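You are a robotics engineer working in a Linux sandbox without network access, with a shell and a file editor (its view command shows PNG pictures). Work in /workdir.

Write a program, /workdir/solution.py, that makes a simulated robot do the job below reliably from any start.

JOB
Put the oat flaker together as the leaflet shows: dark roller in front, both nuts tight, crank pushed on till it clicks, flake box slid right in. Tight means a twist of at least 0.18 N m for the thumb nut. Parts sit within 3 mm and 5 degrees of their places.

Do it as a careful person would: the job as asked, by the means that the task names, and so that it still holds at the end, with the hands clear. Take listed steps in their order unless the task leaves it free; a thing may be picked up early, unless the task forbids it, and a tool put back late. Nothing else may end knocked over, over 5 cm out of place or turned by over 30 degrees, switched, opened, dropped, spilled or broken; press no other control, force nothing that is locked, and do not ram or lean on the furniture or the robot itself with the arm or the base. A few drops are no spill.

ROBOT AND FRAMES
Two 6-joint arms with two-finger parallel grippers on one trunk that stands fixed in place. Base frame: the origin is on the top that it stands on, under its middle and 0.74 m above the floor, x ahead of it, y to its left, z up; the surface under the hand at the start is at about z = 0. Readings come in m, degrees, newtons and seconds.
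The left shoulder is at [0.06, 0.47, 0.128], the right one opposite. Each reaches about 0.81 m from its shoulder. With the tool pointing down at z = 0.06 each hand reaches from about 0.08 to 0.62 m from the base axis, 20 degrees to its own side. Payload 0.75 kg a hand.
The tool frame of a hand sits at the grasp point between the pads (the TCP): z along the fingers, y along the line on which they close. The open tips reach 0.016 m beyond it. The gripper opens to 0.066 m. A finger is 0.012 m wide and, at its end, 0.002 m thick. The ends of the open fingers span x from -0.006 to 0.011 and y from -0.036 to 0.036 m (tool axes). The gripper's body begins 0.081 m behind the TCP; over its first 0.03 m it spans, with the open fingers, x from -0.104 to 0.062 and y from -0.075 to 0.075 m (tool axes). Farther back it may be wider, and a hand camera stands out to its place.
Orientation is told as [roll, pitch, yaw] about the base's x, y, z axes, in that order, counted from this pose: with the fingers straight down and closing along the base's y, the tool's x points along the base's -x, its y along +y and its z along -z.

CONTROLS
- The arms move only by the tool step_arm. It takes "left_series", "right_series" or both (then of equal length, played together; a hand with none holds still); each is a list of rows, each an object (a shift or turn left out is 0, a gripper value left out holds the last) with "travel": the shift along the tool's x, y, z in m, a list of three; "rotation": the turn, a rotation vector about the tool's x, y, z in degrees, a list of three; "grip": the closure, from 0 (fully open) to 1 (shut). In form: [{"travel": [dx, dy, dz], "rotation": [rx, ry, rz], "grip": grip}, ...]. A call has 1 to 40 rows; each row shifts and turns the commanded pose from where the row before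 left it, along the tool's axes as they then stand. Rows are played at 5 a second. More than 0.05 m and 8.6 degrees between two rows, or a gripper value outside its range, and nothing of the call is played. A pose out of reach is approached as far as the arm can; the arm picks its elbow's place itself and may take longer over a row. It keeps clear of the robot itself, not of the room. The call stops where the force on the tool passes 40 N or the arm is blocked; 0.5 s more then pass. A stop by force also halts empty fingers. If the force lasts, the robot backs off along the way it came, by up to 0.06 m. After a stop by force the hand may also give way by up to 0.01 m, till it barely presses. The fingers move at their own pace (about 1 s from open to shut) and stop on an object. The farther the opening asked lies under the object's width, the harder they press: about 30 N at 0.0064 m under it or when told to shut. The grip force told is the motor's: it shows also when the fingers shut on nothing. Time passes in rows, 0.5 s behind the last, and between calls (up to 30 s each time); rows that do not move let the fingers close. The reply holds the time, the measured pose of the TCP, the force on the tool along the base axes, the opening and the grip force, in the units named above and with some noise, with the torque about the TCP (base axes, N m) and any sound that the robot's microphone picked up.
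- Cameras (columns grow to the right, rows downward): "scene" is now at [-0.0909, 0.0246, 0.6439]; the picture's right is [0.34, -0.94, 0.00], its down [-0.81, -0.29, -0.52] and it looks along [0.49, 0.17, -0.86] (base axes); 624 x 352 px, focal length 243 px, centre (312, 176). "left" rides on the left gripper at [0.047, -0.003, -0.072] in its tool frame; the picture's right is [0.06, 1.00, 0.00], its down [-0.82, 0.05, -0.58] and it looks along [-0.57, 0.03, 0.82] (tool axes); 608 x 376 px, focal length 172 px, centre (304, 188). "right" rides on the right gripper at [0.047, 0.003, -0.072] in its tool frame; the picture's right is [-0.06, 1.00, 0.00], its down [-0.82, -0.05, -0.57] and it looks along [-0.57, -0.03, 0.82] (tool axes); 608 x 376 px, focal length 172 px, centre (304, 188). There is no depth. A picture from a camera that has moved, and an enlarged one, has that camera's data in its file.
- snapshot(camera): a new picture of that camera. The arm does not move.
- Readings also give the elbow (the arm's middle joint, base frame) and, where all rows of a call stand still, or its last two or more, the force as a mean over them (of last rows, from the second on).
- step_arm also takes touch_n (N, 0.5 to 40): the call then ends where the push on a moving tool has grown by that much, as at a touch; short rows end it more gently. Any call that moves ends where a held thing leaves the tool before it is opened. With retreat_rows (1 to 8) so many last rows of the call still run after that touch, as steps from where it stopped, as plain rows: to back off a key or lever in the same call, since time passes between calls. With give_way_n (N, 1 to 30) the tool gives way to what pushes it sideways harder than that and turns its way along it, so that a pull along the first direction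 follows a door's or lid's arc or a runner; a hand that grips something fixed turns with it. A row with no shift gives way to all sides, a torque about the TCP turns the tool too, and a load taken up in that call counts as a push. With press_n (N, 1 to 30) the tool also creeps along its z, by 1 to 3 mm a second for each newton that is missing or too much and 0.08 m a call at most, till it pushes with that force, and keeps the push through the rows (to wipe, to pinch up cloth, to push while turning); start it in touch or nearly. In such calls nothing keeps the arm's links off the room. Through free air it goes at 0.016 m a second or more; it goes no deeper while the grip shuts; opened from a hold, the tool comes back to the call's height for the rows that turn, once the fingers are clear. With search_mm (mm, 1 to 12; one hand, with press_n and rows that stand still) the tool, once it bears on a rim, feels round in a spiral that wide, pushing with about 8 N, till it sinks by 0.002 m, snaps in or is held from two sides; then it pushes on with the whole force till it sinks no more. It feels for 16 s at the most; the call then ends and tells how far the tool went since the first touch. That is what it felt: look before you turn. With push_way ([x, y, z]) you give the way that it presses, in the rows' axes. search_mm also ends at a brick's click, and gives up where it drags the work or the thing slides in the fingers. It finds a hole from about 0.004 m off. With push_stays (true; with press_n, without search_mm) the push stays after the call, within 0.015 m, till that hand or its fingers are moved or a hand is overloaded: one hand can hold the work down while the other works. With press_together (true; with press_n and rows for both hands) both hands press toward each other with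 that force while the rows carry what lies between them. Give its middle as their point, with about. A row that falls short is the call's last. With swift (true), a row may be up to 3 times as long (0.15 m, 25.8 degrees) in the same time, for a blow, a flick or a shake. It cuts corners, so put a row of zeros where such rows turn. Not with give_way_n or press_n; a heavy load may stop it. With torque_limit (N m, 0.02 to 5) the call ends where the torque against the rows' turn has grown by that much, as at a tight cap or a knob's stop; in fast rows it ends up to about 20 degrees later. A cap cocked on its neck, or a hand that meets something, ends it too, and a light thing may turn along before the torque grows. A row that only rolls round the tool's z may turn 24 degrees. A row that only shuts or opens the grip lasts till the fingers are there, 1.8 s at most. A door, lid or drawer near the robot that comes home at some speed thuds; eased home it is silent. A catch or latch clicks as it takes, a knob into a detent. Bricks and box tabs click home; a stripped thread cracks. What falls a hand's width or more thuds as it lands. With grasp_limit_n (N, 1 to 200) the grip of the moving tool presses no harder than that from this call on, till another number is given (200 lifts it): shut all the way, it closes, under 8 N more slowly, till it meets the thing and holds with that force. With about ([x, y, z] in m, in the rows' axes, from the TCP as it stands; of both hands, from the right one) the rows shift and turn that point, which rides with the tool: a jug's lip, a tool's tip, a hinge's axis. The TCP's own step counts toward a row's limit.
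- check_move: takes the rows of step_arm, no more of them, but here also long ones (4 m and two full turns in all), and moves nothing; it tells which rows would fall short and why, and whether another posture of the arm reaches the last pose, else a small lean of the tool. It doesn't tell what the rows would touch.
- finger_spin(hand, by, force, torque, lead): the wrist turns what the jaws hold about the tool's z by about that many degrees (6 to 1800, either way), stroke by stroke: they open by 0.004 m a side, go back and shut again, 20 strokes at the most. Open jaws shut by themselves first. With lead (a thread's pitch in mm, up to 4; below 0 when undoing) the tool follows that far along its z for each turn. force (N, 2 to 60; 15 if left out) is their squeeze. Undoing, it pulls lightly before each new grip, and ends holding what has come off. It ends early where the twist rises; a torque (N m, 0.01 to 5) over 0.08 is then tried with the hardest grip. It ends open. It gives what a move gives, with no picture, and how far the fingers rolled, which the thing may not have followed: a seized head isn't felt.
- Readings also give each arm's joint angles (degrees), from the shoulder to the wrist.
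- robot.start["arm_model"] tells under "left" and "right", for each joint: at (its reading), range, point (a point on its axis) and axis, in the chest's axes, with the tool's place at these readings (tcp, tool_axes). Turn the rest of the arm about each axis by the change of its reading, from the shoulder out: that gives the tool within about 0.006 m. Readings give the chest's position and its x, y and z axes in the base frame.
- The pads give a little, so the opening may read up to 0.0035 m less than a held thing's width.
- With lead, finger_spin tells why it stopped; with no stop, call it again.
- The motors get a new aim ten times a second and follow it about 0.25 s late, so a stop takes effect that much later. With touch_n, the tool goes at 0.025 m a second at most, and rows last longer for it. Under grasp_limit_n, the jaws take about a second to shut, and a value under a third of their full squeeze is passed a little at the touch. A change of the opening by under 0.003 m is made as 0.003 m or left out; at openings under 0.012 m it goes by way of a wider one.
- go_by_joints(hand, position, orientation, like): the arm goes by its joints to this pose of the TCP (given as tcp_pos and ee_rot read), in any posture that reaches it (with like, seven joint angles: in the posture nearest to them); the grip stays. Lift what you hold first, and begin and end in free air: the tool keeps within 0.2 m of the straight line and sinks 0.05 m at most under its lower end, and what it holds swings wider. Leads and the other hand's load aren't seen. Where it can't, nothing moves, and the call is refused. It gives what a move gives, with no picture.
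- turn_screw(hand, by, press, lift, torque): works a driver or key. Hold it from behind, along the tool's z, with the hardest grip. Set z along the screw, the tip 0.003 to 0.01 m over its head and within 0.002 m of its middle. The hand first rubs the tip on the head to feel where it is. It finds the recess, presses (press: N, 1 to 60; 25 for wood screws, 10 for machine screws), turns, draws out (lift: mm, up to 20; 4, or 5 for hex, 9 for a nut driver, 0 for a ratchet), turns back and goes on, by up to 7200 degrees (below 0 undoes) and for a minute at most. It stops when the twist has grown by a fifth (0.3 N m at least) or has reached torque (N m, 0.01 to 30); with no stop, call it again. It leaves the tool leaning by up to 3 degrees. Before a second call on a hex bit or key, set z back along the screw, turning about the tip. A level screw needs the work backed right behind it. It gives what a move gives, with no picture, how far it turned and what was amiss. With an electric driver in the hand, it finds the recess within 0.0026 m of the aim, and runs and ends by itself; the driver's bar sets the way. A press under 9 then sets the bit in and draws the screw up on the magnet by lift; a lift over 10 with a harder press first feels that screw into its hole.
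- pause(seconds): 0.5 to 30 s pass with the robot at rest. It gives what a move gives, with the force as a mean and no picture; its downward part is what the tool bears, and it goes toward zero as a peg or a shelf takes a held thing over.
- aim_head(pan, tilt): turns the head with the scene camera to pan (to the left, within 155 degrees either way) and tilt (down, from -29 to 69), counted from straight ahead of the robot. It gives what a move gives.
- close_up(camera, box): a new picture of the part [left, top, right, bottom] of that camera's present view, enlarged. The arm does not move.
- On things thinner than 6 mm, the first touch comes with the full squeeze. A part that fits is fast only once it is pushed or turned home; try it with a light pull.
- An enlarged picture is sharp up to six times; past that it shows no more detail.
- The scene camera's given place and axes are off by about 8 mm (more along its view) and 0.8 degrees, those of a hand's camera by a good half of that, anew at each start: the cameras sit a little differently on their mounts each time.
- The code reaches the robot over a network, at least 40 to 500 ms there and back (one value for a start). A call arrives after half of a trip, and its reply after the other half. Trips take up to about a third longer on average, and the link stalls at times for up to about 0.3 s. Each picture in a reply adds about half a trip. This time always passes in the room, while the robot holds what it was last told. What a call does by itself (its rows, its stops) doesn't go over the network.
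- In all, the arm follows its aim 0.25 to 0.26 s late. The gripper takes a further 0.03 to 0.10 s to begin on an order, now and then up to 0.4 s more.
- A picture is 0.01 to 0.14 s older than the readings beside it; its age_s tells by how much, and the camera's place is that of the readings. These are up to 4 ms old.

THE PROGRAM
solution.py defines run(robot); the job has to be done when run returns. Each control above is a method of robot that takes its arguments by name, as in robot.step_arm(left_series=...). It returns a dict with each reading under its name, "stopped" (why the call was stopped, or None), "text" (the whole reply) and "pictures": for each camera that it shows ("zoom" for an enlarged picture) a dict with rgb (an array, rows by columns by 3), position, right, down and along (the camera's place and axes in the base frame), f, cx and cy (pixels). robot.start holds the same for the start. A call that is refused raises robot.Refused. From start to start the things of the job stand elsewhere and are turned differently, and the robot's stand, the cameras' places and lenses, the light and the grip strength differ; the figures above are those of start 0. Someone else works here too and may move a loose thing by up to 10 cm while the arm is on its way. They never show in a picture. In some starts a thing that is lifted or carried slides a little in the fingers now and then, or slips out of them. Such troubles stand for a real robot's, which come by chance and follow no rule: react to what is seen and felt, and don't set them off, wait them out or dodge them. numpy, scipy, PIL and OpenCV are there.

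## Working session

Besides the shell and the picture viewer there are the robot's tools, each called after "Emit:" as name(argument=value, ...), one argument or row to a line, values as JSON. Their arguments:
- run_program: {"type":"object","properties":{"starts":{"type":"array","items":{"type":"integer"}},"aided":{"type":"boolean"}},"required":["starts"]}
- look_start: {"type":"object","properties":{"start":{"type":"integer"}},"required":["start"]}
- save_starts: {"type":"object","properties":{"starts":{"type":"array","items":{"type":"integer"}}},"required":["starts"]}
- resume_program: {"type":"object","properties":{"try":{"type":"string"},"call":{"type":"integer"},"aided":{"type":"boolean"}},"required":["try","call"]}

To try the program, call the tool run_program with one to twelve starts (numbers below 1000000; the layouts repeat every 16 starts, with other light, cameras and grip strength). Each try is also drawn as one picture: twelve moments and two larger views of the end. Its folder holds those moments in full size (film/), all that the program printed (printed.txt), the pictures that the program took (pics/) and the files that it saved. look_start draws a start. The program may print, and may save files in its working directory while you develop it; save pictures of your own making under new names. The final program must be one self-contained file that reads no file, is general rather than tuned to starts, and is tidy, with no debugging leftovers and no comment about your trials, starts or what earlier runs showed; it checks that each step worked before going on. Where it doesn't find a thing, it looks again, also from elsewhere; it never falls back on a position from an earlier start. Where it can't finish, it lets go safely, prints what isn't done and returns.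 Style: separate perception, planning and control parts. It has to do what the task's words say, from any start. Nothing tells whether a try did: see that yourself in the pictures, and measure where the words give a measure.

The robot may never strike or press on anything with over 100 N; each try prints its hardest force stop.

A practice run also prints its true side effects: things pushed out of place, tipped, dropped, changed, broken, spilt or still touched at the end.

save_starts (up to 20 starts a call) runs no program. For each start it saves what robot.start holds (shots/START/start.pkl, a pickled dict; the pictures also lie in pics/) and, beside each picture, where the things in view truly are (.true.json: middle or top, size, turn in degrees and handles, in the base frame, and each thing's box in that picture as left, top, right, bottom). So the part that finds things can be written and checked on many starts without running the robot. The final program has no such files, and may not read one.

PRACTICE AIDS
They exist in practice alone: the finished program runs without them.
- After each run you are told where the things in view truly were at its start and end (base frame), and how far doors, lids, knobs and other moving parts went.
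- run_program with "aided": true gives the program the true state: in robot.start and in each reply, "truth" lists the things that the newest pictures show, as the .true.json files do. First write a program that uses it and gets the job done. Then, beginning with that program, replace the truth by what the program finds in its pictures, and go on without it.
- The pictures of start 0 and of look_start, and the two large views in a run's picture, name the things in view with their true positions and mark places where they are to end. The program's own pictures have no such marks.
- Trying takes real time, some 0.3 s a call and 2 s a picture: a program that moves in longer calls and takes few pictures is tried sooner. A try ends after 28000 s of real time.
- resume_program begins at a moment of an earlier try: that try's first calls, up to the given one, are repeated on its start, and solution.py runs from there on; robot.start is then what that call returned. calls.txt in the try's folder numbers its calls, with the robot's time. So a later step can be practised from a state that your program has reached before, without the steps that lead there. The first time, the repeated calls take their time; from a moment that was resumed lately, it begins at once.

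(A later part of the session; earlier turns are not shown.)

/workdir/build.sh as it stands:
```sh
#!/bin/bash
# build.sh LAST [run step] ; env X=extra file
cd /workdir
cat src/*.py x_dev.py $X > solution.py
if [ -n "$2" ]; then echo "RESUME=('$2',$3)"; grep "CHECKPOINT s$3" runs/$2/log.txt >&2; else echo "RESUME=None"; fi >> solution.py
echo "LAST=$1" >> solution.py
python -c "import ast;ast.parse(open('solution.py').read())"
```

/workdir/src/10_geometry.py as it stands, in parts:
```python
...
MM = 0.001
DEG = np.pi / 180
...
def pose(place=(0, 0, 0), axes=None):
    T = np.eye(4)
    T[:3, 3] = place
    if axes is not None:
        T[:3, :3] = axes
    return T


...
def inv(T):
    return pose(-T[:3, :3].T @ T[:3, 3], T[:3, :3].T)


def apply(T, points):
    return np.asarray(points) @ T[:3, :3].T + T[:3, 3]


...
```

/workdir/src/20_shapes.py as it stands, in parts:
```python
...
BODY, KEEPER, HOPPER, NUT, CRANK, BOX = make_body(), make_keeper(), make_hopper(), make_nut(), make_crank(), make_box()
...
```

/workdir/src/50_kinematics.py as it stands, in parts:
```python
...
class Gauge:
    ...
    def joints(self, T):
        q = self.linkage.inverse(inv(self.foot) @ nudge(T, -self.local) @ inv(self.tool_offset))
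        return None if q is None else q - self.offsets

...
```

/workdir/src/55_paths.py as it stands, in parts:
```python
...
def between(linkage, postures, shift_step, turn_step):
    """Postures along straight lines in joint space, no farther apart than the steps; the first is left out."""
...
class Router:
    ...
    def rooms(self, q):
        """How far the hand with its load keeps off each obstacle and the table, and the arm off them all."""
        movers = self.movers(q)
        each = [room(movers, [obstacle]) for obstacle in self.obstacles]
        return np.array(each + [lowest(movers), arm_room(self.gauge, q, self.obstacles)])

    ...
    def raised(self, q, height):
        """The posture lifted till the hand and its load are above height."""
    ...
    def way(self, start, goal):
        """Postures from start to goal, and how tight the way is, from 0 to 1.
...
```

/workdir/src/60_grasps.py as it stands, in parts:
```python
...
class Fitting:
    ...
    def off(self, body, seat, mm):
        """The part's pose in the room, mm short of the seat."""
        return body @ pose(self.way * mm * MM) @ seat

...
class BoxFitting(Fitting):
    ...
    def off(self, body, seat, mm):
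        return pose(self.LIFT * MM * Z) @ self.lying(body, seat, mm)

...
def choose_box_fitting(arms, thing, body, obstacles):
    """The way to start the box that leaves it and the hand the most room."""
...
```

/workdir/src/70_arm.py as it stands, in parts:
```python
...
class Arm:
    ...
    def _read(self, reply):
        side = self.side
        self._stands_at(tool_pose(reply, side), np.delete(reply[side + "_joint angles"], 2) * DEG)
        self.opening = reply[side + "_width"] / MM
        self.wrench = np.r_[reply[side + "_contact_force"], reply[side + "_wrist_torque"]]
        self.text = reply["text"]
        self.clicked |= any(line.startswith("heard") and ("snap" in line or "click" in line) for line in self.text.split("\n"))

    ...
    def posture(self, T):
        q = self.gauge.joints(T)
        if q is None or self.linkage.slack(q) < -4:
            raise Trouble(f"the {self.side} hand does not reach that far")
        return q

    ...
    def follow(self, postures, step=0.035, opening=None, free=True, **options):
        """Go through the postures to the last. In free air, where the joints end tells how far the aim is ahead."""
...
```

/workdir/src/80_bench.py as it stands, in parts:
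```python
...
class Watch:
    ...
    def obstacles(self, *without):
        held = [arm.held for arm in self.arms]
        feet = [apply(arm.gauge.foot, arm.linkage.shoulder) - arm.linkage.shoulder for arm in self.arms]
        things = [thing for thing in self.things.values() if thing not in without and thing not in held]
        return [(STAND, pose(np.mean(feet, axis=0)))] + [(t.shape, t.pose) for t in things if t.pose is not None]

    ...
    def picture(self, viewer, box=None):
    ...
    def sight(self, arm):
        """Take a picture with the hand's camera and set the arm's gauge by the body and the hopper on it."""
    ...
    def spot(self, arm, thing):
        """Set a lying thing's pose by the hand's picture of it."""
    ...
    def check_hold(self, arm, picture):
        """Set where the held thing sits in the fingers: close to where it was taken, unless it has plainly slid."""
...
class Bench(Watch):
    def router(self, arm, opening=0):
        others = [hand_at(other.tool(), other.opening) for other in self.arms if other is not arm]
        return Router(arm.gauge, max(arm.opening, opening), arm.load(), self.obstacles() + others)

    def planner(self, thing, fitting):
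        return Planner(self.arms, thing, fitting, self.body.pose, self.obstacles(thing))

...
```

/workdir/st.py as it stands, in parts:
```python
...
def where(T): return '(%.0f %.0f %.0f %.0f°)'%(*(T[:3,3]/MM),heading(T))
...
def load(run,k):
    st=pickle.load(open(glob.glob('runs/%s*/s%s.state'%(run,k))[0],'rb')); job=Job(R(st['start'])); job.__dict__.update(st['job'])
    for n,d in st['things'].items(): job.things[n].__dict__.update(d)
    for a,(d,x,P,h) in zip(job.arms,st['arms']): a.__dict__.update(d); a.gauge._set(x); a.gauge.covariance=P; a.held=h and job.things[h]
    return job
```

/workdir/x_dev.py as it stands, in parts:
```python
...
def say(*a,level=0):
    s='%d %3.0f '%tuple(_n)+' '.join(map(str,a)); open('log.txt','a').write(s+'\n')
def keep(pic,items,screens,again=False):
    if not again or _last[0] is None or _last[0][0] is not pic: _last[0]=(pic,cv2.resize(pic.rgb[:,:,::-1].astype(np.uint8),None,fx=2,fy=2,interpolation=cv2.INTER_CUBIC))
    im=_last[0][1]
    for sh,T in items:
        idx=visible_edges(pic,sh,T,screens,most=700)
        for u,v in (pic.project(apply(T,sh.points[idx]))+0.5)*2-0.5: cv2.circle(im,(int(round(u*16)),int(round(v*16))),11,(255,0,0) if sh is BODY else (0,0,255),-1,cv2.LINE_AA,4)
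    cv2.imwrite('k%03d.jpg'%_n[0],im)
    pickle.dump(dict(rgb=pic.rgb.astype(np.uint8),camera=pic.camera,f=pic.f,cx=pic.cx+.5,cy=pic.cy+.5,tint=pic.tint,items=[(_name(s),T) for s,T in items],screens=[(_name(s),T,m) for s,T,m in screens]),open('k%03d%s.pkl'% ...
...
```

```bash
cd /workdir && cat l.sh ls.sh m.py st.py ed.py x_f1.py; ls runs/051_start63; cut -c1-170 runs/051_start63/log.txt | grep -v "   move" | head -150
```

```text
#!/bin/bash
# l.sh [run] [grep -v pattern]
d=$(ls -d /workdir/runs/${1}* | tail -1); echo $d
grep -vE "  move${2:+|$2}" $d/log.txt | sed 's/  */ /g; s/\[ /[/g' | grep -vE "^ (File|~|\^|[a-z])" | cut -c1-150
#!/bin/bash
# short log
/workdir/l.sh $1 "hold|spot|sight|stroke|firm|opened| nut \[|hover|at grasp|closed|push [0-9]|oversee|CHECKPOINT|put down|pressed|touched|at hub|regrip|the commanded pose now lies${2:+|$2}"
import sys,cv2,numpy as np,glob
# m.py run cols scale k1 k2 ...   montage of overlay pictures
run=glob.glob('/workdir/runs/%s*'%sys.argv[1])[0]; nc=int(sys.argv[2]); sc=float(sys.argv[3])
ims=[]
for k in sys.argv[4:]:
    crop=None
    if ':' in k: k,c=k.split(':'); crop=list(map(int,c.split(',')))
    f=next(g for d in range(9) for g in glob.glob(f'{run}/k{int(k)+d:03d}.jpg')) if k.isdigit() else glob.glob(f'{run}/{k}')[0]
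    im=cv2.imread(f)
    if crop: im=im[crop[1]:crop[3],crop[0]:crop[2]]
    im=cv2.resize(im,None,fx=sc,fy=sc,interpolation=cv2.INTER_AREA); cv2.putText(im,k[-14:],(4,16),0,0.55,(0,255,255),2); ims.append(im)
h=max(i.shape[0] for i in ims); w=max(i.shape[1] for i in ims); nr=(len(ims)+nc-1)//nc
M=np.zeros((nr*h,nc*w,3),np.uint8)
for k,i in enumerate(ims): M[k//nc*h:k//nc*h+i.shape[0],k%nc*w:k%nc*w+i.shape[1]]=i
cv2.imwrite('/workdir/tmp/m.jpg',M,[1,88]); print(M.shape)
# load a saved state offline
from dev import *
import time
def say(*a,**k): print(*a)
def where(T): return '(%.0f %.0f %.0f %.0f°)'%(*(T[:3,3]/MM),heading(T))
def lean(T): return round(np.degrees(np.arccos(min(1,-T[2,2]))))
class R:
    Refused=KeyError
    def __init__(s,st): s.start=st
def load(run,k):
    st=pickle.load(open(glob.glob('runs/%s*/s%s.state'%(run,k))[0],'rb')); job=Job(R(st['start'])); job.__dict__.update(st['job'])
    for n,d in st['things'].items(): job.things[n].__dict__.update(d)
    for a,(d,x,P,h) in zip(job.arms,st['arms']): a.__dict__.update(d); a.gauge._set(x); a.gauge.covariance=P; a.held=h and job.things[h]
    return job
def sub(f,a,b,n=1):
    s=open(f).read(); assert s.count(a)>=1,(f,a); assert n!=1 or s.count(a)==1,(f,a,s.count(a)); open(f,'w').write(s.replace(a,b))
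def span(f,a,b,new):
    s=open(f).read(); i=s.index(a); j=s.index(b,i) if b else len(s); open(f,'w').write(s[:i]+new+s[j:])
G='src/60_grasps.py'; J='src/90_job.py'; B='src/80_bench.py'; S='src/35_search.py'; A='src/70_arm.py'; P='src/55_paths.py'; V='src/30_vision.py'; H='src/20_shapes.py'; K='src/50_kinematics.py'
def extra(job):
    for a in job.arms:
        a._read(_robot0.start); a.aim=a.q.copy(); a.held=None
    name=NAME; th=job.things[name]
    th.lose(min(job.arms,key=lambda a:a.opening).tool()[:3,3])
    job.clear_hands()
    job.insist(job.steps()[name]); job.stand_back()
_run0=run
def run(robot):
    global _robot0
    _robot0=robot; _run0(robot)
calls.txt
film
film.png
k605.jpg
k605b.pkl
k607.jpg
k607b.pkl
k609.jpg
k609b.pkl
k611.jpg
k611b.pkl
k614.jpg
k614b.pkl
k618.jpg
k618b.pkl
k626.jpg
k626b.pkl
k628.jpg
k628b.pkl
k630.jpg
k630b.pkl
k633.jpg
k633b.pkl
k643.jpg
k643b.pkl
k645.jpg
k645b.pkl
k647.jpg
k647b.pkl
k650.jpg
k650b.pkl
k653.jpg
k653b.pkl
k661.jpg
k661b.pkl
k663.jpg
k663b.pkl
k665.jpg
k665b.pkl
k668.jpg
k668b.pkl
k672.jpg
k672b.pkl
k680.jpg
k680b.pkl
k682.jpg
k682b.pkl
k684.jpg
k684b.pkl
k687.jpg
k687b.pkl
k690.jpg
k690b.pkl
k692.jpg
k692b.pkl
k694.jpg
k694b.pkl
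k696.jpg
k696b.pkl
k699.jpg
k699b.pkl
k704.jpg
k704b.pkl
k710.jpg
k710b.pkl
k712.jpg
k712b.pkl
k714.jpg
k714b.pkl
k717.jpg
k717b.pkl
k719.jpg
k719b.pkl
k721.jpg
k721b.pkl
k724.jpg
k724b.pkl
k726.jpg
k726b.pkl
k728.jpg
k728b.pkl
k732.jpg
k732b.pkl
log.txt
pics
printed.txt
solution.py
597 1023 box fitting 30 0
603 1099 search flake box 0.10/0 0.14/0 0.09/0 0.13/0 0.06/0 0.08/0 0.10/0 0.08/0 0.42/42 0.56/129 0.51/63 0.38/0 (170 137 37 17°) up 1.0 0.0
603 1099 PLAN flake box left 1.0 (444 413 17 0°) lean 90 tilt 0
605 1116   spot flake box [  3.6   1.7   1.5 | 0.18 -1.66  0.10] 0.85 0.94 244
607 1118   spot flake box [  0.1   0.2   0.6 | 0.31 -0.51  0.08] 0.84 0.99 234
609 1120   spot flake box [ -1.4  -0.3  -0.4 | 0.44 -0.13  0.13] 0.92 1.00 209
609 1120   at grasp [ -1.6   0.7  -0.4 | 0.61  0.05  0.02]
611 1123   spot flake box [  0.0  -0.0   0.1 |-0.00 -0.02  0.01] 0.92 1.00 205
611 1123   at grasp [  1.1   1.0   0.3 | 0.00 -0.09  0.32]
612 1125   closed 42.5 of 43.5
614 1126   hold flake box [  0.6   0.1  -2.2 |-0.02 -8.48  0.39] 0.99 [  1.1   0.1  -2.3 | 0.05 -8.69  0.43] 0.98 207 w 42.3
614 1126    way 5 tight 1.00
618 1155   sight body [ -0.9   0.5  -1.2 | 0.28  0.05 -0.51] 0.98 133 
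618 1155   sight hopper [  1.6   1.9  -0.8 |-0.17  0.77 -0.18] 0.82 271 
618 1155   hold flake box [  0.1  -0.3   1.1 |-0.27 -1.70  1.78] 0.68 [ -3.7   1.1  -4.8 |-4.85 -14.69 -1.88] 1.00 192 w 41.5
619 1158   put down [  1.5  -1.9   1.4 |-0.07 -0.99  0.06] [-1.9   1.4   8.8  -0.23 -0.07 -0.09]
624 1169 search flake box 0.87/299 0.54/137 0.62/180 0.68/70 (449 421 -4 -0°) up 0.0 1.0
624 1169 PLAN flake box left 1.4 direct lean 16 tilt 0
626 1180   spot flake box [ -3.2  -2.6   6.4 |-0.22 -0.46  0.25] 0.80 0.87 569
628 1182   spot flake box [  0.0  -0.2   0.2 |-0.19 -0.20 -0.01] 0.77 0.86 567
630 1185   spot flake box [  0.2   0.5  -0.5 | 0.22  0.46 -0.04] 0.77 0.88 464
630 1185   at grasp [  0.5   0.6   0.2 | 0.12  0.85 -0.31]
631 1186   closed 57.3 of 58.0
633 1188   hold flake box [ -0.0  -0.2  -0.1 | 0.04  0.22  0.28] 0.88 [ -0.0  -0.2  -0.1 | 0.20  0.23  0.35] 0.88 464 w 57.3
633 1188    way 6 tight 0.42
634 1203    !! step_arm heard: thud / stopped in row 40 (left hand): the held thing left the tool; the commanded pose is now the measured one
634 1203    STOP stopped in row 40 (left hand): the held thing left the tool; the commanded pose is now the measured one
634 1203 TROUBLE Mishap('the flake box slipped out of the fingers')
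635 1204 box fitting 30 0
641 1222 search flake box 0.11/0 0.13/0 0.08/0 0.13/0 0.05/0 0.09/0 0.11/0 0.07/0 0.41/0 0.72/158 0.69/101 0.43/7 (151 164 42 28°) up 1.0 0.0
641 1222 PLAN flake box left 1.2 (444 413 17 0°) lean 90 tilt 0
643 1238   spot flake box [  6.4   4.3  -2.9 | 2.02 -3.72  0.05] 0.91 1.00 240
645 1240   spot flake box [ -0.1  -0.1  -0.7 |-0.18 -0.15 -0.02] 0.82 1.00 232
647 1242   spot flake box [ -1.2  -0.6  -0.9 |-0.24 -0.25  0.14] 0.91 1.00 207
647 1242   at grasp [ -0.8   0.5  -0.9 |-0.31 -0.39  0.02]
648 1244   closed 42.8 of 43.5
650 1246   hold flake box [ -0.7   0.1  -1.1 |-0.07 -0.17  0.08] 1.00 [ -1.3   0.1  -1.0 |-0.16 -0.03  0.06] 0.99 209 w 42.8
650 1246 TROUBLE Trouble('there is no free way for the arm')
653 1251   sight body [ -0.8   0.0   1.3 | 0.03  0.23 -0.12] 0.99 165 
653 1251   sight hopper [  0.0   0.0   0.0 | 0.00  0.00  0.00] 0.00 0 BAD
653 1251   hold flake box [ -0.3   0.2  -0.5 |-0.43 -0.23 -0.30] 0.99 [ -1.0  -0.0  -0.3 |-2.25 -0.14 -0.32] 1.00 198 w 42.5
654 1253   put down [  0.7  -1.7   0.6 |-0.26 -0.07 -0.09] [-0.8  -0.3  14.9   0.57 -0.02  0.03]
658 1258 box fitting 30 0
659 1258 PLAN flake box left 1.2 (444 413 17 0°) lean 90 tilt 0
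661 1284   spot flake box [ -2.1  -2.6   0.1 | 0.25  0.74  0.04] 0.94 1.00 209
663 1286   spot flake box [ -0.6  -0.3   0.1 | 0.09 -0.42 -0.03] 0.96 1.00 217
665 1289   spot flake box [  1.1   0.4  -0.7 |-0.37 -0.24  0.02] 0.95 0.97 221
665 1289   at grasp [  0.2  -0.4  -0.5 |-0.38 -0.05 -0.23]
666 1291   closed 43.0 of 43.5
668 1292   hold flake box [ -0.2  -0.2  -0.9 | 0.05 -0.10  0.05] 0.97 [  0.1  -0.2  -1.0 |-0.01 -0.14  0.08] 0.97 217 w 43.0
668 1292    way 5 tight 0.90
672 1316   sight body [ -1.1  -0.3  -1.2 | 0.31  0.30 -0.12] 0.99 82 
672 1316   sight hopper [  0.1   0.1  -0.0 |-0.05  0.06 -0.01] 0.96 52 
672 1316   hold flake box [  0.3  -0.5   0.4 | 0.15 -1.05 -1.09] 0.98 [  1.1  -0.7  -0.6 | 1.15 -0.65 -1.67] 0.98 204 w 42.3
673 1319   put down [  0.5  -2.8   0.1 |-0.14 -0.56 -0.51] [-2.4   1.4   8.7  -0.24 -0.22 -0.16]
678 1325 search flake box 0.87/300 0.55/147 0.60/168 0.68/60 (449 416 -4 0°) up 0.0 1.0
678 1325 PLAN flake box left 1.4 direct lean 16 tilt 0
680 1336   spot flake box [ -3.6  -2.5   6.8 |-0.28 -0.53  0.21] 0.87 0.93 569
682 1338   spot flake box [ -0.1   0.0  -0.3 |-0.12 -0.07  0.03] 0.80 0.84 567
684 1341   spot flake box [  0.2   0.1  -0.1 | 0.11  0.35 -0.05] 0.79 0.89 465
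684 1341   at grasp [  0.3   0.3  -0.1 |-0.01  0.47 -0.20]
685 1342   closed 57.3 of 58.0
687 1344   hold flake box [  0.1  -0.2  -0.2 |-0.02 -0.06  0.19] 0.86 [  0.2  -0.2  -0.2 | 0.01 -0.09  0.21] 0.88 465 w 57.3
687 1344    way 6 tight 0.42
690 1360   sight body [ -1.5  -1.4  -0.2 |-0.14  0.08 -0.07] 0.87 70 
690 1360   sight hopper [  0.0   0.0   0.0 | 0.00  0.00  0.00] 0.00 0 BAD
690 1360   hold flake box [ -0.8  -0.1  -0.1 |-0.00  0.29  0.02] 0.75 [ -0.9  -0.1  -0.1 |-0.02  0.34  0.01] 0.76 466 w 57.3
692 1363   sight body [ -0.1   0.3   0.0 | 0.01  0.04 -0.01] 0.97 78 
692 1363   sight hopper [  0.0   0.0   0.0 | 0.00  0.00  0.00] 0.00 0 BAD
692 1363   hold flake box [ -0.3  -0.1  -0.1 | 0.01  0.14  0.04] 0.78 [ -0.6  -0.1  -0.1 |-0.03  0.22  0.01] 0.78 465 w 57.3
692 1363   hover [ -0.1  -0.1   0.3 |-0.20  0.27  0.15]
694 1366   sight body [  0.1   0.0  -0.0 |-0.18  0.11 -0.09] 0.99 131 
694 1366   sight hopper [  0.0   0.0   0.0 | 0.00  0.00  0.00] 0.00 0 BAD
694 1366   hold flake box [ -0.4  -0.1  -0.1 | 0.07  0.17  0.04] 0.75 [ -0.5  -0.0  -0.1 | 0.12  0.22  0.05] 0.75 465 w 57.3
694 1366   peck 0 [20.8  0.8 -2.4] aside [0. 0. 0.] [ 0.7   2.8   0.7   0.11 -0.05  0.01]
696 1367   sight body [  0.4  -0.1   0.8 |-0.07  0.10 -0.04] 0.94 180 
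696 1367   sight hopper [  0.0   0.0   0.0 | 0.00  0.00  0.00] 0.00 0 BAD
696 1367   hold flake box [ -0.5   0.2   0.4 | 0.18 -0.36  0.45] 0.75 [ -0.3   0.5   0.9 | 0.29 -1.05  0.83] 0.74 449 w 57.3
696 1367   in [  0.3   0.0  -2.5 | 0.63  0.46 -0.54] [ 0.   -2.7  -2.7   0.14 -0.04  0.03]
699 1371   sight body [ -0.4  -0.0  -0.4 |-0.13  0.07 -0.13] 0.96 172 
699 1371   sight hopper [  0.0   0.0   0.0 | 0.00  0.00  0.00] 0.00 0 BAD
701 1374   regrip 57.3 [ -0.2   0.2  -1.1 | 0.31  0.10  0.34] [-0.1   2.7  -0.2  -0.13  0.03 -0.08]
702 1376   stroke [ -0.1   0.1   1.9 |-0.10 -0.08 -0.05] [-1.2  -3.8  -1.2   0.17  0.03  0.06]
704 1377   sight body [ -0.1  -0.1  -0.2 |-0.13  0.06 -0.10] 0.98 181 
704 1377   sight hopper [  0.0   0.0   0.0 | 0.00  0.00  0.00] 0.00 0 BAD
706 1380   regrip 57.3 [  0.4   0.5   0.1 | 0.10 -0.11  0.18] [ 0.7   4.4   1.   -0.16  0.    0.  ]
707 1383   stroke [ -0.3   0.4   0.7 | 0.09  0.11 -0.00] [-0.8  -1.9  -3.    0.09  0.02  0.09]
710 1385   sight body [ -0.1  -0.1   0.9 |-0.04  0.03 -0.03] 0.99 284 
710 1385   sight hopper [  0.0   0.0   0.0 | 0.00  0.00  0.00] 0.00 0 BAD
710 1385 examine flake box [ -1.6  -1.4   0.1 | 0.05  0.17 -0.34] 0.85 314 col 0.74
710 1385 PUSH left 0.8 20 mm
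712 1392   sight body [ -0.4  -0.3  -0.4 |-0.03  0.10 -0.11] 0.92 169 
712 1392   sight hopper [  0.0   0.0   0.0 | 0.00  0.00  0.00] 0.00 0 BAD
714 1394   sight body [ -0.4  -0.3  -0.1 |-0.04 -0.01 -0.03] 0.94 99 
714 1394   sight hopper [  0.0   0.0   0.0 | 0.00  0.00  0.00] 0.00 0 BAD
715 1397   pushed home [ -0.3   0.1  -0.2 | 0.06 -0.19  0.15] [-1.4  -4.5  -1.6   0.11  0.01  0.09]
717 1399   sight body [  0.5   0.2  -0.1 |-0.08  0.04 -0.09] 0.96 203 
717 1399   sight hopper [  0.0   0.0   0.0 | 0.00  0.00  0.00] 0.00 0 BAD
717 1399 examine flake box [  2.2  -1.3   0.1 | 0.08  0.01 -0.23] 0.78 272 col 0.76
717 1399 PUSH left 0.8 20 mm
719 1404   sight body [ -0.2  -0.3  -0.1 |-0.17  0.11 -0.09] 0.95 250 
719 1404   sight hopper [  0.0   0.0   0.0 | 0.00  0.00  0.00] 0.00 0 BAD
721 1406   sight body [ -0.4  -0.2   0.1 |-0.15  0.06 -0.10] 0.97 174 
721 1406   sight hopper [  0.0   0.0   0.0 | 0.00  0.00  0.00] 0.00 0 BAD
722 1409   pushed home [ -0.3   0.1  -1.1 | 0.22  0.13  0.19] [-1.7  -4.   -1.1   0.1  -0.02  0.09]
724 1410   sight body [  0.0   0.2   1.0 |-0.06 -0.01 -0.02] 0.96 290 
724 1410   sight hopper [  0.0   0.0   0.0 | 0.00  0.00  0.00] 0.00 0 BAD
724 1410 examine flake box [  2.6   0.3  -0.0 | 0.02  0.23  0.39] 0.79 331 col 0.76
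724 1410 PUSH left 2.4 20 mm
726 1413   sight body [  0.0  -0.4   0.8 |-0.13  0.05 -0.01] 0.99 300 
726 1413   sight hopper [  0.0   0.0   0.0 | 0.00  0.00  0.00] 0.00 0 BAD
728 1416   sight body [ -0.3  -0.3  -0.9 |-0.14  0.06 -0.12] 0.94 202 
728 1416   sight hopper [  0.0   0.0   0.0 | 0.00  0.00  0.00] 0.00 0 BAD
729 1418   pushed [  1.7   0.3   0.1 |-0.26 -0.46  0.46] [-5.3  -4.1  -1.9   0.04 -0.01  0.08]
730 1419   pushed home [  1.6   0.2   0.1 |-0.17 -0.36  0.52] [-10.7    0.2    0.3   -0.01   0.03  -0.02]
732 1421   sight body [  0.1  -0.2   0.6 |-0.11 -0.06  0.01] 0.97 305 
732 1421   sight hopper [  0.0   0.0   0.0 | 0.00  0.00  0.00] 0.00 0 BAD
732 1421 examine flake box [  2.1  -0.6  -0.0 |-0.01  0.14 -0.19] 0.84 296 col 0.67
```

```bash
cd /workdir && head -c 600 runs/051_start63/calls.txt; echo; grep -nE "^ *(6[34][0-9]|64[0-9])\b" runs/051_start63/calls.txt | cut -c1-250 | head -30; cat dev.py | head -30; grep -E "^(60[0-9]|59[0-9]) " runs/050_start63/log.txt | cut -c1-200 | head -40
```

```text
1 3.2 s step_arm
2 6.6 s step_arm
3 7.9 s aim_head
4 8.0 s snapshot
5 8.1 s close_up
6 8.8 s close_up
7 9.0 s snapshot
8 9.5 s close_up
9 10.1 s close_up
10 10.5 s close_up
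11 11.0 s close_up
12 11.6 s close_up
13 12.1 s close_up
14 12.5 s close_up
15 12.7 s close_up
16 12.8 s close_up
17 13.1 s close_up
18 13.3 s snapshot
19 16.6 s step_arm
20 16.6 s snapshot
21 19.6 s step_arm
22 19.6 s snapshot
23 23.9 s step_arm
24 24.0 s snapshot
25 27.3 s step_arm
26 27.4 s snapshot
27 29.8 s step_arm
28 29.8 s snapshot
29 32.1 s step_arm
30 32.2 s snapshot
31 35.0 s step_arm
32 35.0 s snapshot
33 36.4 s
630:630 1154.8 s step_arm
631:631 1154.8 s snapshot
632:632 1158.0 s step_arm
633:633 1159.1 s step_arm
634:634 1160.5 s step_arm
635:635 1168.9 s step_arm
636:636 1169.0 s snapshot
637:637 1169.1 s close_up
638:638 1179.8 s step_arm
639:639 1179.9 s snapshot
640:640 1182.3 s step_arm
641:641 1182.4 s snapshot
642:642 1184.7 s step_arm
643:643 1184.8 s snapshot
644:644 1186.4 s step_arm
645:645 1187.8 s step_arm
646:646 1187.8 s snapshot
647:647 1203.0 s step_arm
648:648 1204.1 s step_arm
649:649 1218.5 s snapshot
import glob, json, pickle, sys
for _f in sorted(glob.glob('/workdir/src/*.py')):
    exec(compile(open(_f).read(),_f,'exec'))
np.set_printoptions(precision=4,suppress=True,linewidth=170)
def rawpic(path):
    d=json.load(open(path[:-4]+'.json')); d['rgb']=cv2.imread(path)[:,:,::-1].copy(); return d
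def loadpic(path,**k): return Picture(rawpic(path),**k)
def draw(pic,items,scale=2,screens=()):
    im=cv2.resize(pic.rgb[:,:,::-1].astype(np.uint8),None,fx=scale,fy=scale,interpolation=cv2.INTER_CUBIC)
    cols=[(0,0,255),(255,0,255),(0,255,255),(255,128,0),(0,255,0)]
    for k,(sh,T) in enumerate(items):
        idx=visible_edges(pic,sh,T,screens,most=3000)
        for u,v in (pic.project(apply(T,sh.points[idx]))+0.5)*scale-0.5:
            cv2.circle(im,(int(round(u*16)),int(round(v*16))),12,cols[k%5],-1,cv2.LINE_AA,4)
    return im
def mont(ims,nc,out):
    h=max(i.shape[0] for i in ims); w=max(i.shape[1] for i in ims); nr=(len(ims)+nc-1)//nc
    M=np.zeros((nr*h,nc*w,3),np.uint8)
    for k,i in enumerate(ims): M[k//nc*h:k//nc*h+i.shape[0],k%nc*w:k%nc*w+i.shape[1]]=i
    cv2.imwrite(out,M)
def fmt(tw): return '[%6.1f %6.1f %6.1f | %5.2f %5.2f %5.2f]'%tuple(np.r_[tw[:3]/MM,tw[3:]/DEG])
590 1014   sight body [  0.1   0.0  -0.1 | 0.03  0.02  0.00] 0.99 235 
590 1014   sight hopper [  0.0   0.0   0.0 | 0.00  0.00  0.00] 0.00 0 BAD
590 1014   at hub [  1.1  -0.2   0.3 | 0.13 -0.11  0.16]
591 1017    move right dq [ 0.94  1.65 -2.57 -0.46 -0.75  1.13] err [-0.24  0.1  -0.14 -1.07  0.41  0.84] F [-1.5 -4.8  0.1]
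592 1019   push 3 [ -1.0  -0.8   0.3 | 0.08 -0.06 -0.21] [ -0.9  -11.7   -1.1   -0.03  -0.01  -0.08]
593 1020   push 6 [ -1.3  -0.9   0.0 | 0.08 -0.11 -0.09] [  0.2  -14.7   -0.5   -0.02   0.02  -0.02]
594 1021    !! step_arm heard: snap
594 1021   push 9 [ -0.9  -1.7  -1.4 |-0.21  0.25 -0.19] [  1.2  -19.4    0.6    0.05   0.03   0.12]
596 1023    move right dq [-3.34 -4.31  6.92  0.41  2.93 -3.01] err [ 0.27 -0.32 -0.39  0.32 -0.08 -0.29] F [ 2.3  3.1 -1.2]
596 1023 CHECKPOINT s8 call 596
596 1023 box fitting 30 0
597 1023 PLAN flake box left 1.4 direct lean 16 tilt 0
598 1051    move right dq [ -39.78  -35.57  -21.58 -107.37   70.02 -108.38] err [-1.77 -0.23  0.16  1.18 -0.16 -1.72] F [ 0.   0.6 -2.8]
599 1053    move left dq [  1.81  17.06  26.35 -18.09 -36.19  -2.06] err [-0.08  1.08 -0.21 -0.11  0.32  0.06] F [ 0.7 -0.1  1.7]
600 1053   spot flake box [ -1.3  -1.6   1.9 |-0.24 -0.11  0.11] 0.80 0.89 569
601 1056    move left dq [ 0.12  1.19  2.84 -0.18 -5.23  1.47] err [ 0.03  0.23 -0.03 -0.32  0.05  0.53] F [-0.6 -0.2  2.4]
602 1056   spot flake box [ -0.2   0.1   0.3 | 0.14  0.01  0.09] 0.81 0.86 567
603 1058    move left dq [-0.11  3.9   2.64 -0.89 -6.44  1.71] err [ 0.04 -0.36  0.28  0.01 -0.23 -0.24] F [-0.4 -0.3  2.2]
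604 1058   spot flake box [  0.3  -0.3  -0.3 |-0.11  0.01  0.01] 0.74 0.78 466
604 1058   at grasp [  0.6   0.6  -0.4 |-0.09  0.23  0.35]
605 1060   closed 57.3 of 58.0
606 1062    move left dq [ 0.   -5.94 -4.17  1.56  9.71 -3.25] err [ 0.02 -0.32  0.23  0.19 -0.26 -0.24] F [-0.2  0.1 -3.9]
607 1062   hold flake box [ -0.2   0.0  -0.7 | 0.22 -0.20 -0.35] 0.80 [ -0.5   0.2  -0.8 | 1.10 -0.07 -0.15] 0.81 465 w 57.3
607 1062    way 6 tight 0.42
609 1078    !! step_arm heard: thud / stopped in row 4 (left hand): the held thing left the tool; the commanded pose is now the measured one
609 1078    STOP stopped in row 4 (left hand): the held thing left the tool; the commanded pose is now the measured one
609 1078 TROUBLE Mishap('the flake box slipped out of the fingers')
```

```bash
cd /workdir && cat > q18.py <<'EOF'
from st import *
job=load('050_start63',8)
th=job.things['flake box']; L,Rr=job.arms
Rr.q=Rr.parking.copy()
fit=choose_box_fitting(job.arms,th,job.body.pose,job.obstacles(th))
plan=job.planner(th,fit).plan(); arm=plan.arm
print(arm.side,where(th.pose),where(job.body.pose))
tool=pose(0.045*Z)@th.pose@plan.twin@plan.grasp.tool
arm.q=arm.gauge.joints(tool); arm.held=th; arm.hold=inv(plan.grasp.tool); arm.opening=57.3
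goal=arm.posture(fit.off(job.body.pose,plan.seat,fit.entry+fit.runway+2)@inv(arm.hold))
r=job.router(arm)
ps,t=r.way(arm.q,goal); print(len(ps),t)
path=between(arm.linkage,ps,0.035-0.025*t,7.5*DEG)
print(len(path))
names=['stand']+[n for n,x in job.things.items() if x.pose is not None and x is not th]+['other','table','arm']
for i,q in enumerate(path):
    if i%2: continue
    T=arm.gauge.tool(q)@arm.hold; ro=r.rooms(q); k=np.argsort(ro)[:2]
    print(i,where(pose(apply(T,BOX.middle),T[:3,:3])),'up %.2f'%T[2,2],np.round(q/DEG),[(names[j],round(ro[j]/MM)) for j in k])
EOF
python q18.py
```

```text
left (296 541 -1 102°) (268 94 0 -0°)
6 0.4126833816428936
46
0 (321 453 86 102°) up 1.00 [ 13.  -9. 128. -17.  68. -61.] [('stand', 50), ('body', 50)]
2 (329 453 129 101°) up 1.00 [ 13. -11. 121. -17.  77. -63.] [('stand', 50), ('body', 50)]
4 (331 453 173 102°) up 1.00 [ 13. -13. 114. -16.  85. -65.] [('stand', 50), ('body', 50)]
6 (326 453 218 102°) up 1.00 [ 13. -15. 107. -16.  94. -68.] [('stand', 50), ('body', 50)]
8 (314 454 262 102°) up 1.00 [ 13. -17. 100. -16. 102. -70.] [('stand', 50), ('body', 50)]
10 (283 456 228 100°) up 0.99 [ 15. -18. 109. -16. 102. -70.] [('stand', 50), ('body', 50)]
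12 (272 443 216 95°) up 0.98 [ 19. -18. 111. -16. 102. -71.] [('stand', 50), ('body', 50)]
14 (281 409 225 86°) up 0.99 [ 27. -17. 108. -16. 102. -72.] [('stand', 50), ('body', 50)]
16 (284 373 234 76°) up 0.99 [ 34. -16. 105. -16. 101. -74.] [('stand', 50), ('body', 50)]
18 (281 336 243 67°) up 1.00 [ 42. -14. 102. -16. 101. -76.] [('stand', 50), ('body', 50)]
20 (271 298 252 58°) up 1.00 [ 50. -13.  98. -16. 101. -77.] [('stand', 50), ('body', 50)]
22 (255 261 262 48°) up 1.00 [ 57. -12.  95. -17. 100. -79.] [('stand', 50), ('body', 50)]
24 (232 226 271 39°) up 1.00 [ 65. -10.  92. -17. 100. -81.] [('hopper', 43), ('stand', 50)]
26 (203 193 281 30°) up 1.00 [ 73.  -9.  89. -17. 100. -82.] [('stand', 50), ('body', 50)]
28 (168 165 290 20°) up 1.00 [ 80.  -8.  86. -17.  99. -84.] [('stand', 50), ('body', 50)]
30 (128 142 300 11°) up 0.99 [ 88.  -7.  82. -17.  99. -86.] [('stand', 50), ('body', 50)]
32 (84 124 310 2°) up 0.99 [ 95.  -5.  79. -17.  99. -87.] [('stand', 50), ('body', 50)]
34 (63 110 292 -2°) up 0.99 [ 99.  -3.  80. -17.  97. -88.] [('stand', 44), ('body', 50)]
36 (69 98 245 -1°) up 1.00 [ 97.   1.  84. -17.  93. -87.] [('hopper', 40), ('stand', 41)]
38 (73 90 200 -0°) up 1.00 [ 97.   4.  89. -17.  87. -85.] [('first nut', 16), ('hopper', 23)]
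40 (74 84 157 -0°) up 1.00 [ 97.   6.  95. -18.  80. -83.] [('body', 15), ('hopper', 15)]
42 (74 84 114 -0°) up 1.00 [ 97.   8. 101. -18.  72. -80.] [('body', 15), ('hopper', 15)]
44 (73 90 72 -0°) up 1.00 [ 97.  10. 107. -19.  65. -78.] [('body', 15), ('stand', 17)]
```

```bash
cd /workdir && cat kp.py; cat > x_g1.py <<'EOF'
def extra(job):
    th=job.things['flake box']; L,R=job.arms
    fit=choose_box_fitting(job.arms,th,job.body.pose,job.obstacles(th))
    plan=job.planner(th,fit).plan(); arm=plan.arm
    for a in job.arms:
        a._read(_robot0.start); a.aim=a.q.copy()
    arm.held=th; arm.hold=arm.taken=inv(plan.grasp.tool)
    job.check_hold(arm,arm.picture())
    goal=arm.posture(fit.off(job.body.pose,plan.seat,fit.entry+fit.runway+2)@inv(arm.hold))
    r=job.router(arm)
    ps,t=r.way(arm.q,goal)
    path=between(arm.linkage,ps,0.035-0.025*t,7.5*DEG)
    say('path',len(path),t)
    arm.follow(path[:31],0.035)
    for k in range(31,len(path),3):
        arm.follow(path[k:k+3],0.035)
        say('at',k+2,where(arm.tool()),'want',where(arm.gauge.tool(path[min(k+2,len(path)-1)])),arm.wrench,'room',np.round(np.sort(r.rooms(arm.q))[:3]/MM))
        job.check_hold(arm,job.sight(arm))
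        keep(job.picture(None),[(BOX,arm.tool()@arm.hold)],[])
_run0=run
def run(robot):
    global _robot0
    _robot0=robot; _run0(robot)
EOF
X=x_g1.py ./build.sh 8 050_start63 8; sed -n '604,610p' runs/050_start63/calls.txt
```

```text
from dev import *
def loadk(path):
    d=pickle.load(open(path,'rb')); pic=Picture(d,d['camera'],d['tint'])
    sh=lambda n: globals()[n] if isinstance(n,str) else None
    items=[(sh(n),T) for n,T in d['items']]
    scr=[(sh(n) or make_hand(n,np.linalg.norm(T[:3,3]-d['camera'][:3,3])>0.1),T,m) for n,T,m in d['screens']]
    return pic,items,scr
if __name__=='__main__':
  import time
  for f in sys.argv[1:]:
    pic,items,scr=loadk(f); sh,T=items[0]; t0=time.time()
    n=[k for k,v in globals().items() if v is sh][0]
    print(f[-10:],n,'%.2f %.2f'%colour_match(pic,sh,T,scr),'%.2fs'%(time.time()-t0),'off: %.2f %.2f'%colour_match(pic,sh,shift(40,30,0)@T,scr))
604 1058.4 s snapshot
605 1060.3 s step_arm
606 1061.7 s step_arm
607 1061.8 s snapshot
608 1077.0 s step_arm
609 1078.4 s step_arm
610 1079.4 s step_arm596 1023 CHECKPOINT s8 call 596
```

Emit:
resume_program(
  try="050_start63",
  call=607,
)

```text
start 63: the program ran to its end; ended at 1103 s after 10 calls; force stops 0; side effects: none; picture: runs/052_start63/film.png
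truly, at the start (base frame, m): dark drive roller middle [0.269, 0.265, 0.026], turned -179.0 degrees; pale roller middle [0.344, 0.275, 0.026], turned -179.0 degrees; bearing keeper middle [0.114, 0.129, 0.024], turned 134.0 degrees; bearing keeper middle [0.442, 0.196, 0.024], turned 15.0 degrees; hopper middle [0.383, -0.102, 0.028], turned -22.0 degrees; flake box middle [0.314, 0.458, 0.022], turned 12.0 degrees; thumb nut middle [0.191, -0.199, 0.007], turned 179.0 degrees; thumb nut middle [0.237, -0.203, 0.007], turned -104.0 degrees; crank middle [0.217, -0.056, 0.01], turned -32.0 degrees; roller rest middle [0.305, 0.274, 0.006], turned -89.0 degrees
truly, at the end (base frame, m): bearing keeper middle [0.27, 0.06, 0.128], turned -91.0 degrees; hopper middle [0.27, 0.1, 0.18], turned -90.0 degrees; flake box middle [0.036, 0.104, 0.034], turned -79.0 degrees; thumb nut middle [0.346, 0.1, 0.164], turned 150.0 degrees; thumb nut middle [0.194, 0.1, 0.164], turned 42.0 degrees; crank middle [0.253, 0.008, 0.067], turned 0.0 degrees; roller rest middle [0.305, 0.274, 0.006], turned -89.0 degrees; lid middle [0.62, -0.43, 0.167], turned -90.0 degrees; glass storage jar middle [0.62, -0.43, 0.082], turned -90.0 degrees
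ine 1598, in _check_load
    raise Mishap(f"the {thing.name} slipped out of the fingers")
<run_path>.Mishap: the flake box slipped out of the fingers
```

```bash
cd /workdir; cut -c1-220 runs/052_start63/log.txt | head -40; tail -12 runs/052_start63/calls.txt
```

```text
598 1023   hold flake box [ -0.1   0.1  -0.2 | 0.38 -0.10 -0.35] 0.82 [ -0.3   0.1  -0.3 | 0.74 -0.05 -0.26] 0.83 466 w 57.3
598 1023 path 46 0.41370072625285764
599 1097    move left dq [ 73.93   3.03 -48.29  -0.5   34.32 -26.5 ] err [ 1.63  0.9   0.08 -2.17  0.58  1.31] F [-0.6  3.  -3.6]
600 1099    move left dq [ 9.75  1.09 -4.89  1.94 -1.03 -3.95] err [ 0.05 -0.18  0.14 -0.2   0.02 -0.04] F [ 0.9  3.4 -3.2]
600 1099 at 33 (66 121 332 -1°) want (66 120 331 -1°) [ 0.9   3.4  -3.2   0.12  0.01  0.05] room [49. 50. 50.]
601 1099   sight body [  0.0   0.0   0.0 | 0.00  0.00  0.00] 0.00 0 BAD
601 1099   sight hopper [  0.0   0.0   0.0 | 0.00  0.00  0.00] 0.00 0 BAD
601 1099   hold flake box [ -0.3  -0.0  -0.0 | 0.13  0.20 -0.49] 0.82 [ -0.5  -0.0  -0.0 | 0.06  0.28 -0.54] 0.81 466 w 57.3
603 1101    move left dq [-2.    5.91  6.32  0.5  -5.61  1.58] err [ 0.13 -0.13  0.    0.28 -0.18  0.22] F [-0.1 -0.3  0.4]
603 1101 at 36 (73 98 263 -1°) want (75 99 262 -1°) [-0.1  -0.3   0.4   0.12 -0.01  0.03] room [40. 40. 50.]
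604 1101   sight body [  0.0   0.0   0.0 | 0.00  0.00  0.00] 0.00 0 BAD
604 1101   sight hopper [  0.0   0.0   0.0 | 0.00  0.00  0.00] 0.00 0 BAD
604 1101   hold flake box [ -0.2  -0.0  -0.0 | 0.15  0.18 -0.52] 0.78 [ -0.5  -0.0  -0.1 | 0.12  0.29 -0.58] 0.78 466 w 57.3
606 1103    !! step_arm heard: thud / stopped in row 4 (left hand): the held thing left the tool; the commanded pose is now the measured one
606 1103    STOP stopped in row 4 (left hand): the held thing left the tool; the commanded pose is now the measured one
606 1103 Traceback (most recent call last):
  File "solution.py", line 2527, in run
    if 'extra' in globals(): extra(job)
                             ~~~~~^^^^^
  File "solution.py", line 2546, in extra
    arm.follow(path[k:k+3],0.035)
    ~~~~~~~~~~^^^^^^^^^^^^^^^^^^^
  File "solution.py", line 1610, in follow
    stop = self.send(between(self.linkage, [self.aim] + aims, 0.048, 8.3 * DEG) + aims[-1:], [opening], **options)
  File "solution.py", line 1588, in send
    self._check_load(width, "left the tool" in stop)
    ~~~~~~~~~~~~~~~~^^^^^^^^^^^^^^^^^^^^^^^^^^^^^^^^
  File "solution.py", line 1598, in _check_load
    raise Mishap(f"the {thing.name} slipped out of the fingers")
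<run_path>.Mishap: the flake box slipped out of the fingers

606 1061.7 s step_arm
607 1061.8 s snapshot
608 1062.1 s snapshot
609 1083.2 s snapshot
610 1097.4 s step_arm
611 1098.8 s step_arm
612 1098.8 s snapshot
613 1099.4 s snapshot
614 1100.8 s step_arm
615 1100.9 s snapshot
616 1101.4 s snapshot
617 1102.9 s step_arm
```

```bash
cd /workdir && ls runs/052_start63 runs/052_start63/pics | head -60; python m.py 052 2 0.6 601 602 604 605
```

```text
runs/052_start63:
calls.txt
film
film.png
k598.jpg
k598b.pkl
k601.jpg
k601b.pkl
k602.jpg
k602.pkl
k604.jpg
k604b.pkl
k605.jpg
k605.pkl
log.txt
pics
printed.txt
solution.py

runs/052_start63/pics:
664_left.json
664_left.png
665_scene.json
665_scene.png
666_left.json
666_left.png
669_left.json
669_left.png
670_scene.json
670_scene.png
672_left.json
672_left.png
673_scene.json
673_scene.png
(902, 1498, 3)
```

View /workdir/tmp/m.jpg

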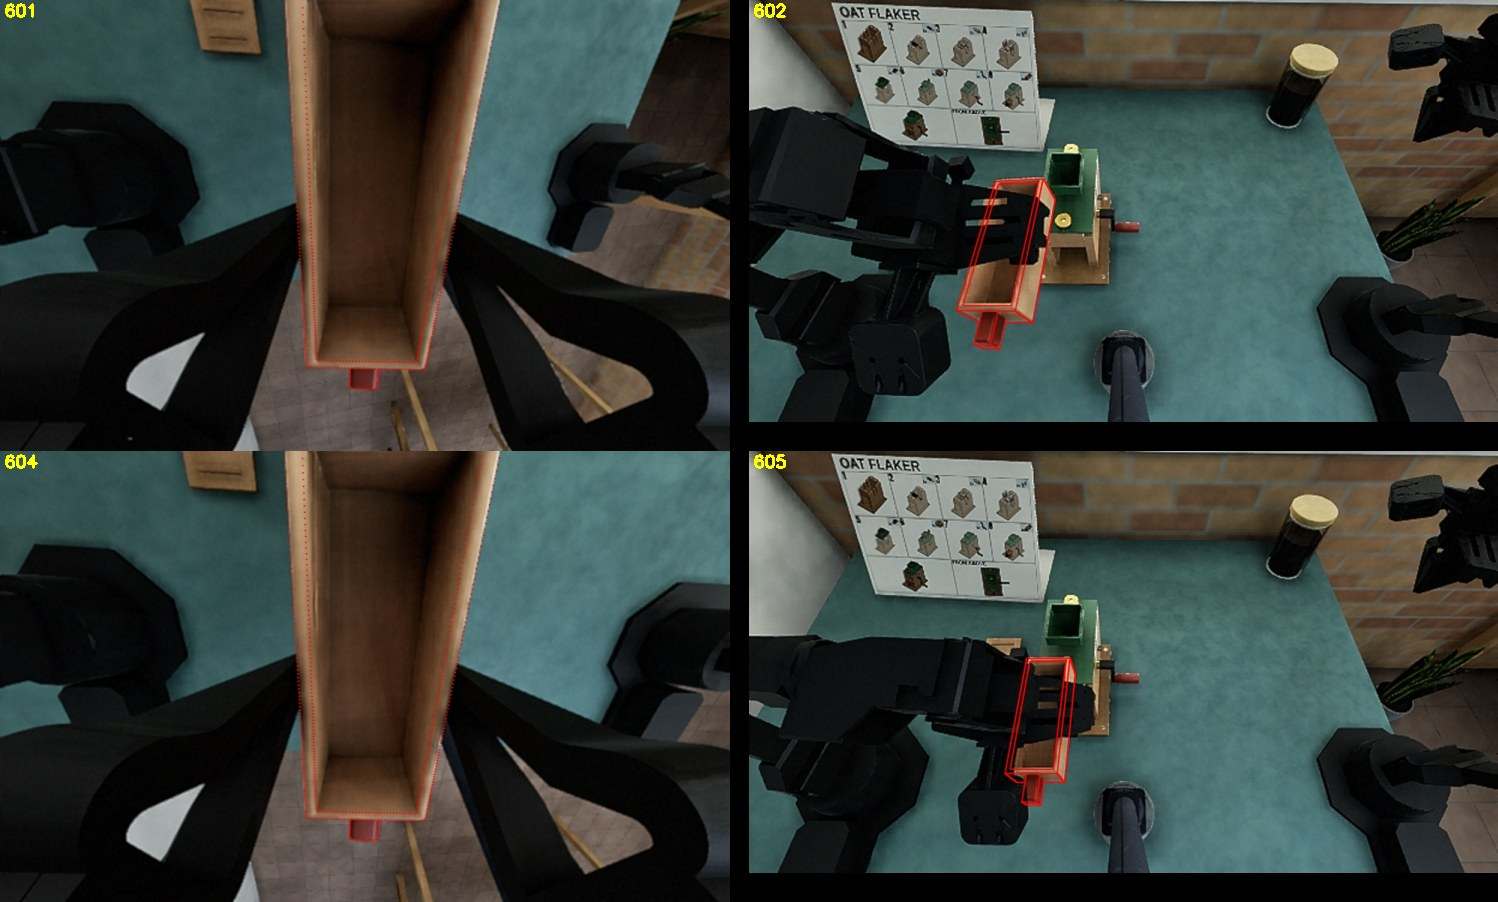

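```bash
cd /workdir && cat > q19.py <<'EOF'
from st import *
import kp
job=load('050_start63',8)
th=job.things['flake box']; L,Rr=job.arms
Rr.q=Rr.parking.copy()
fit=choose_box_fitting(job.arms,th,job.body.pose,job.obstacles(th))
for f in ('k609b','k647b','k665b'):
    d=pickle.load(open('runs/051_start63/%s.pkl'%f,'rb'))
    th.pose=d['items'][0][1]; L.held=None; L.opening=66
    plan=job.planner(th,fit).plan(); arm=plan.arm
    print(f,arm.side,where(th.pose),where(plan.spot))
    tool=pose(0.045*Z)@th.pose@plan.twin@plan.grasp.tool
    arm.q=arm.gauge.joints(tool); arm.held=th; arm.hold=inv(plan.grasp.tool); arm.opening=43
    goal=arm.posture(pose(0.035*Z)@plan.spot@inv(arm.hold))
    r=job.router(arm)
    names=['stand']+[n for n,x in job.things.items() if x.pose is not None and x is not th]+['other','table','arm']
    t0=time.time()
    try: ps,t=r.way(arm.q,goal)
    except Trouble as e: print(e); ps=[arm.q,r.raised(arm.q,0.29)]; t=9
    print(len(ps),t,'%.1fs'%(time.time()-t0))
    path=[arm.q]+between(arm.linkage,ps,0.02,7.5*DEG)
    for i,q in enumerate(path):
        T=arm.gauge.tool(q)@arm.hold; ro=r.rooms(q); k=np.argsort(ro)[:3]
        if ro.min()<0.022: print(i,where(pose(apply(T,BOX.middle),T[:3,:3])),np.round(q/DEG),[(names[j],round(ro[j]/MM)) for j in k])
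EOF
python q19.py
```

```text
k609b left (172 138 38 17°) (444 413 17 0°)
there is no free way for the arm
2 9 3.3s
0 (94 91 77 17°) [ 95.  10. 103. -21.  71. 117.] [('body', -5), ('stand', 15), ('hopper', 37)]
1 (95 84 95 17°) [ 95.  10. 100. -21.  75. 115.] [('body', -8), ('stand', 11), ('hopper', 21)]
2 (96 77 112 17°) [ 95.  10.  96. -21.  78. 114.] [('body', -10), ('hopper', 2), ('first nut', 8)]
3 (97 72 130 17°) [ 95.  10.  93. -21.  81. 113.] [('body', -13), ('hopper', -6), ('first nut', -2)]
4 (98 68 149 17°) [ 95.  10.  89. -21.  85. 112.] [('body', -12), ('hopper', -9), ('first nut', -3)]
5 (98 66 167 17°) [ 95.  11.  85. -21.  88. 110.] [('hopper', -10), ('body', -6), ('first nut', -5)]
6 (98 64 185 17°) [ 95.  11.  82. -21.  91. 109.] [('first nut', -6), ('body', 4), ('hopper', 8)]
7 (99 63 203 17°) [ 95.  11.  78. -22.  95. 108.] [('first nut', 11), ('body', 15), ('stand', 18)]
8 (99 64 221 17°) [ 95.  11.  74. -22.  98. 107.] [('hopper', 20), ('stand', 22), ('first nut', 28)]
k647b left (156 167 38 28°) (444 413 17 0°)
there is no free way for the arm
2 9 4.1s
0 (87 106 77 28°) [ 95.   9. 105. -19.  74. 127.] [('body', 0), ('stand', 16), ('hopper', 37)]
1 (88 99 95 28°) [ 95.   9. 101. -19.  77. 126.] [('body', 1), ('stand', 12), ('hopper', 20)]
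2 (89 93 112 28°) [ 95.   9.  97. -19.  81. 124.] [('body', -1), ('hopper', 3), ('first nut', 13)]
3 (90 88 130 28°) [ 95.   9.  94. -19.  84. 123.] [('body', -3), ('hopper', 1), ('first nut', 4)]
4 (90 84 148 27°) [ 95.   9.  90. -19.  87. 122.] [('body', -4), ('hopper', -1), ('first nut', 3)]
5 (91 81 166 27°) [ 95.   9.  87. -20.  91. 121.] [('body', -4), ('hopper', -2), ('first nut', 1)]
6 (91 79 184 27°) [ 95.  10.  83. -20.  94. 120.] [('first nut', -1), ('body', 7), ('hopper', 8)]
7 (91 79 203 27°) [ 95.  10.  80. -20.  97. 119.] [('first nut', 11), ('body', 14), ('stand', 21)]
k665b left (155 163 37 28°) (444 413 17 0°)
5 0.9905842965198594 3.2s
0 (86 102 77 28°) [ 95.  10. 104. -18.  74. 127.] [('body', 1), ('stand', 13), ('hopper', 37)]
1 (87 102 95 28°) [ 95.   9. 102. -18.  77. 126.] [('body', 1), ('stand', 13), ('hopper', 20)]
2 (86 102 114 28°) [ 95.   7.  99. -18.  81. 125.] [('body', 1), ('hopper', 5), ('stand', 21)]
3 (74 103 123 23°) [ 95.   6.  99. -15.  81. 119.] [('body', 11), ('hopper', 12), ('first nut', 18)]
4 (63 104 132 18°) [ 95.   5.  98. -13.  82. 113.] [('body', 19), ('hopper', 19), ('first nut', 21)]
9 (4 113 189 -9°) [96. -0. 93.  1. 85. 85.] [('stand', 20), ('body', 50), ('leaflet', 50)]
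32 (170 166 292 -46°) [ 44. -12.  97.  38.  91.  10.] [('hopper', 18), ('stand', 50), ('leaflet', 50)]
33 (186 174 291 -44°) [ 40. -13.  98.  39.  91.   8.] [('hopper', 18), ('stand', 50), ('leaflet', 50)]
34 (202 183 289 -42°) [ 36. -13.  98.  40.  90.   6.] [('hopper', 17), ('stand', 50), ('leaflet', 50)]
```

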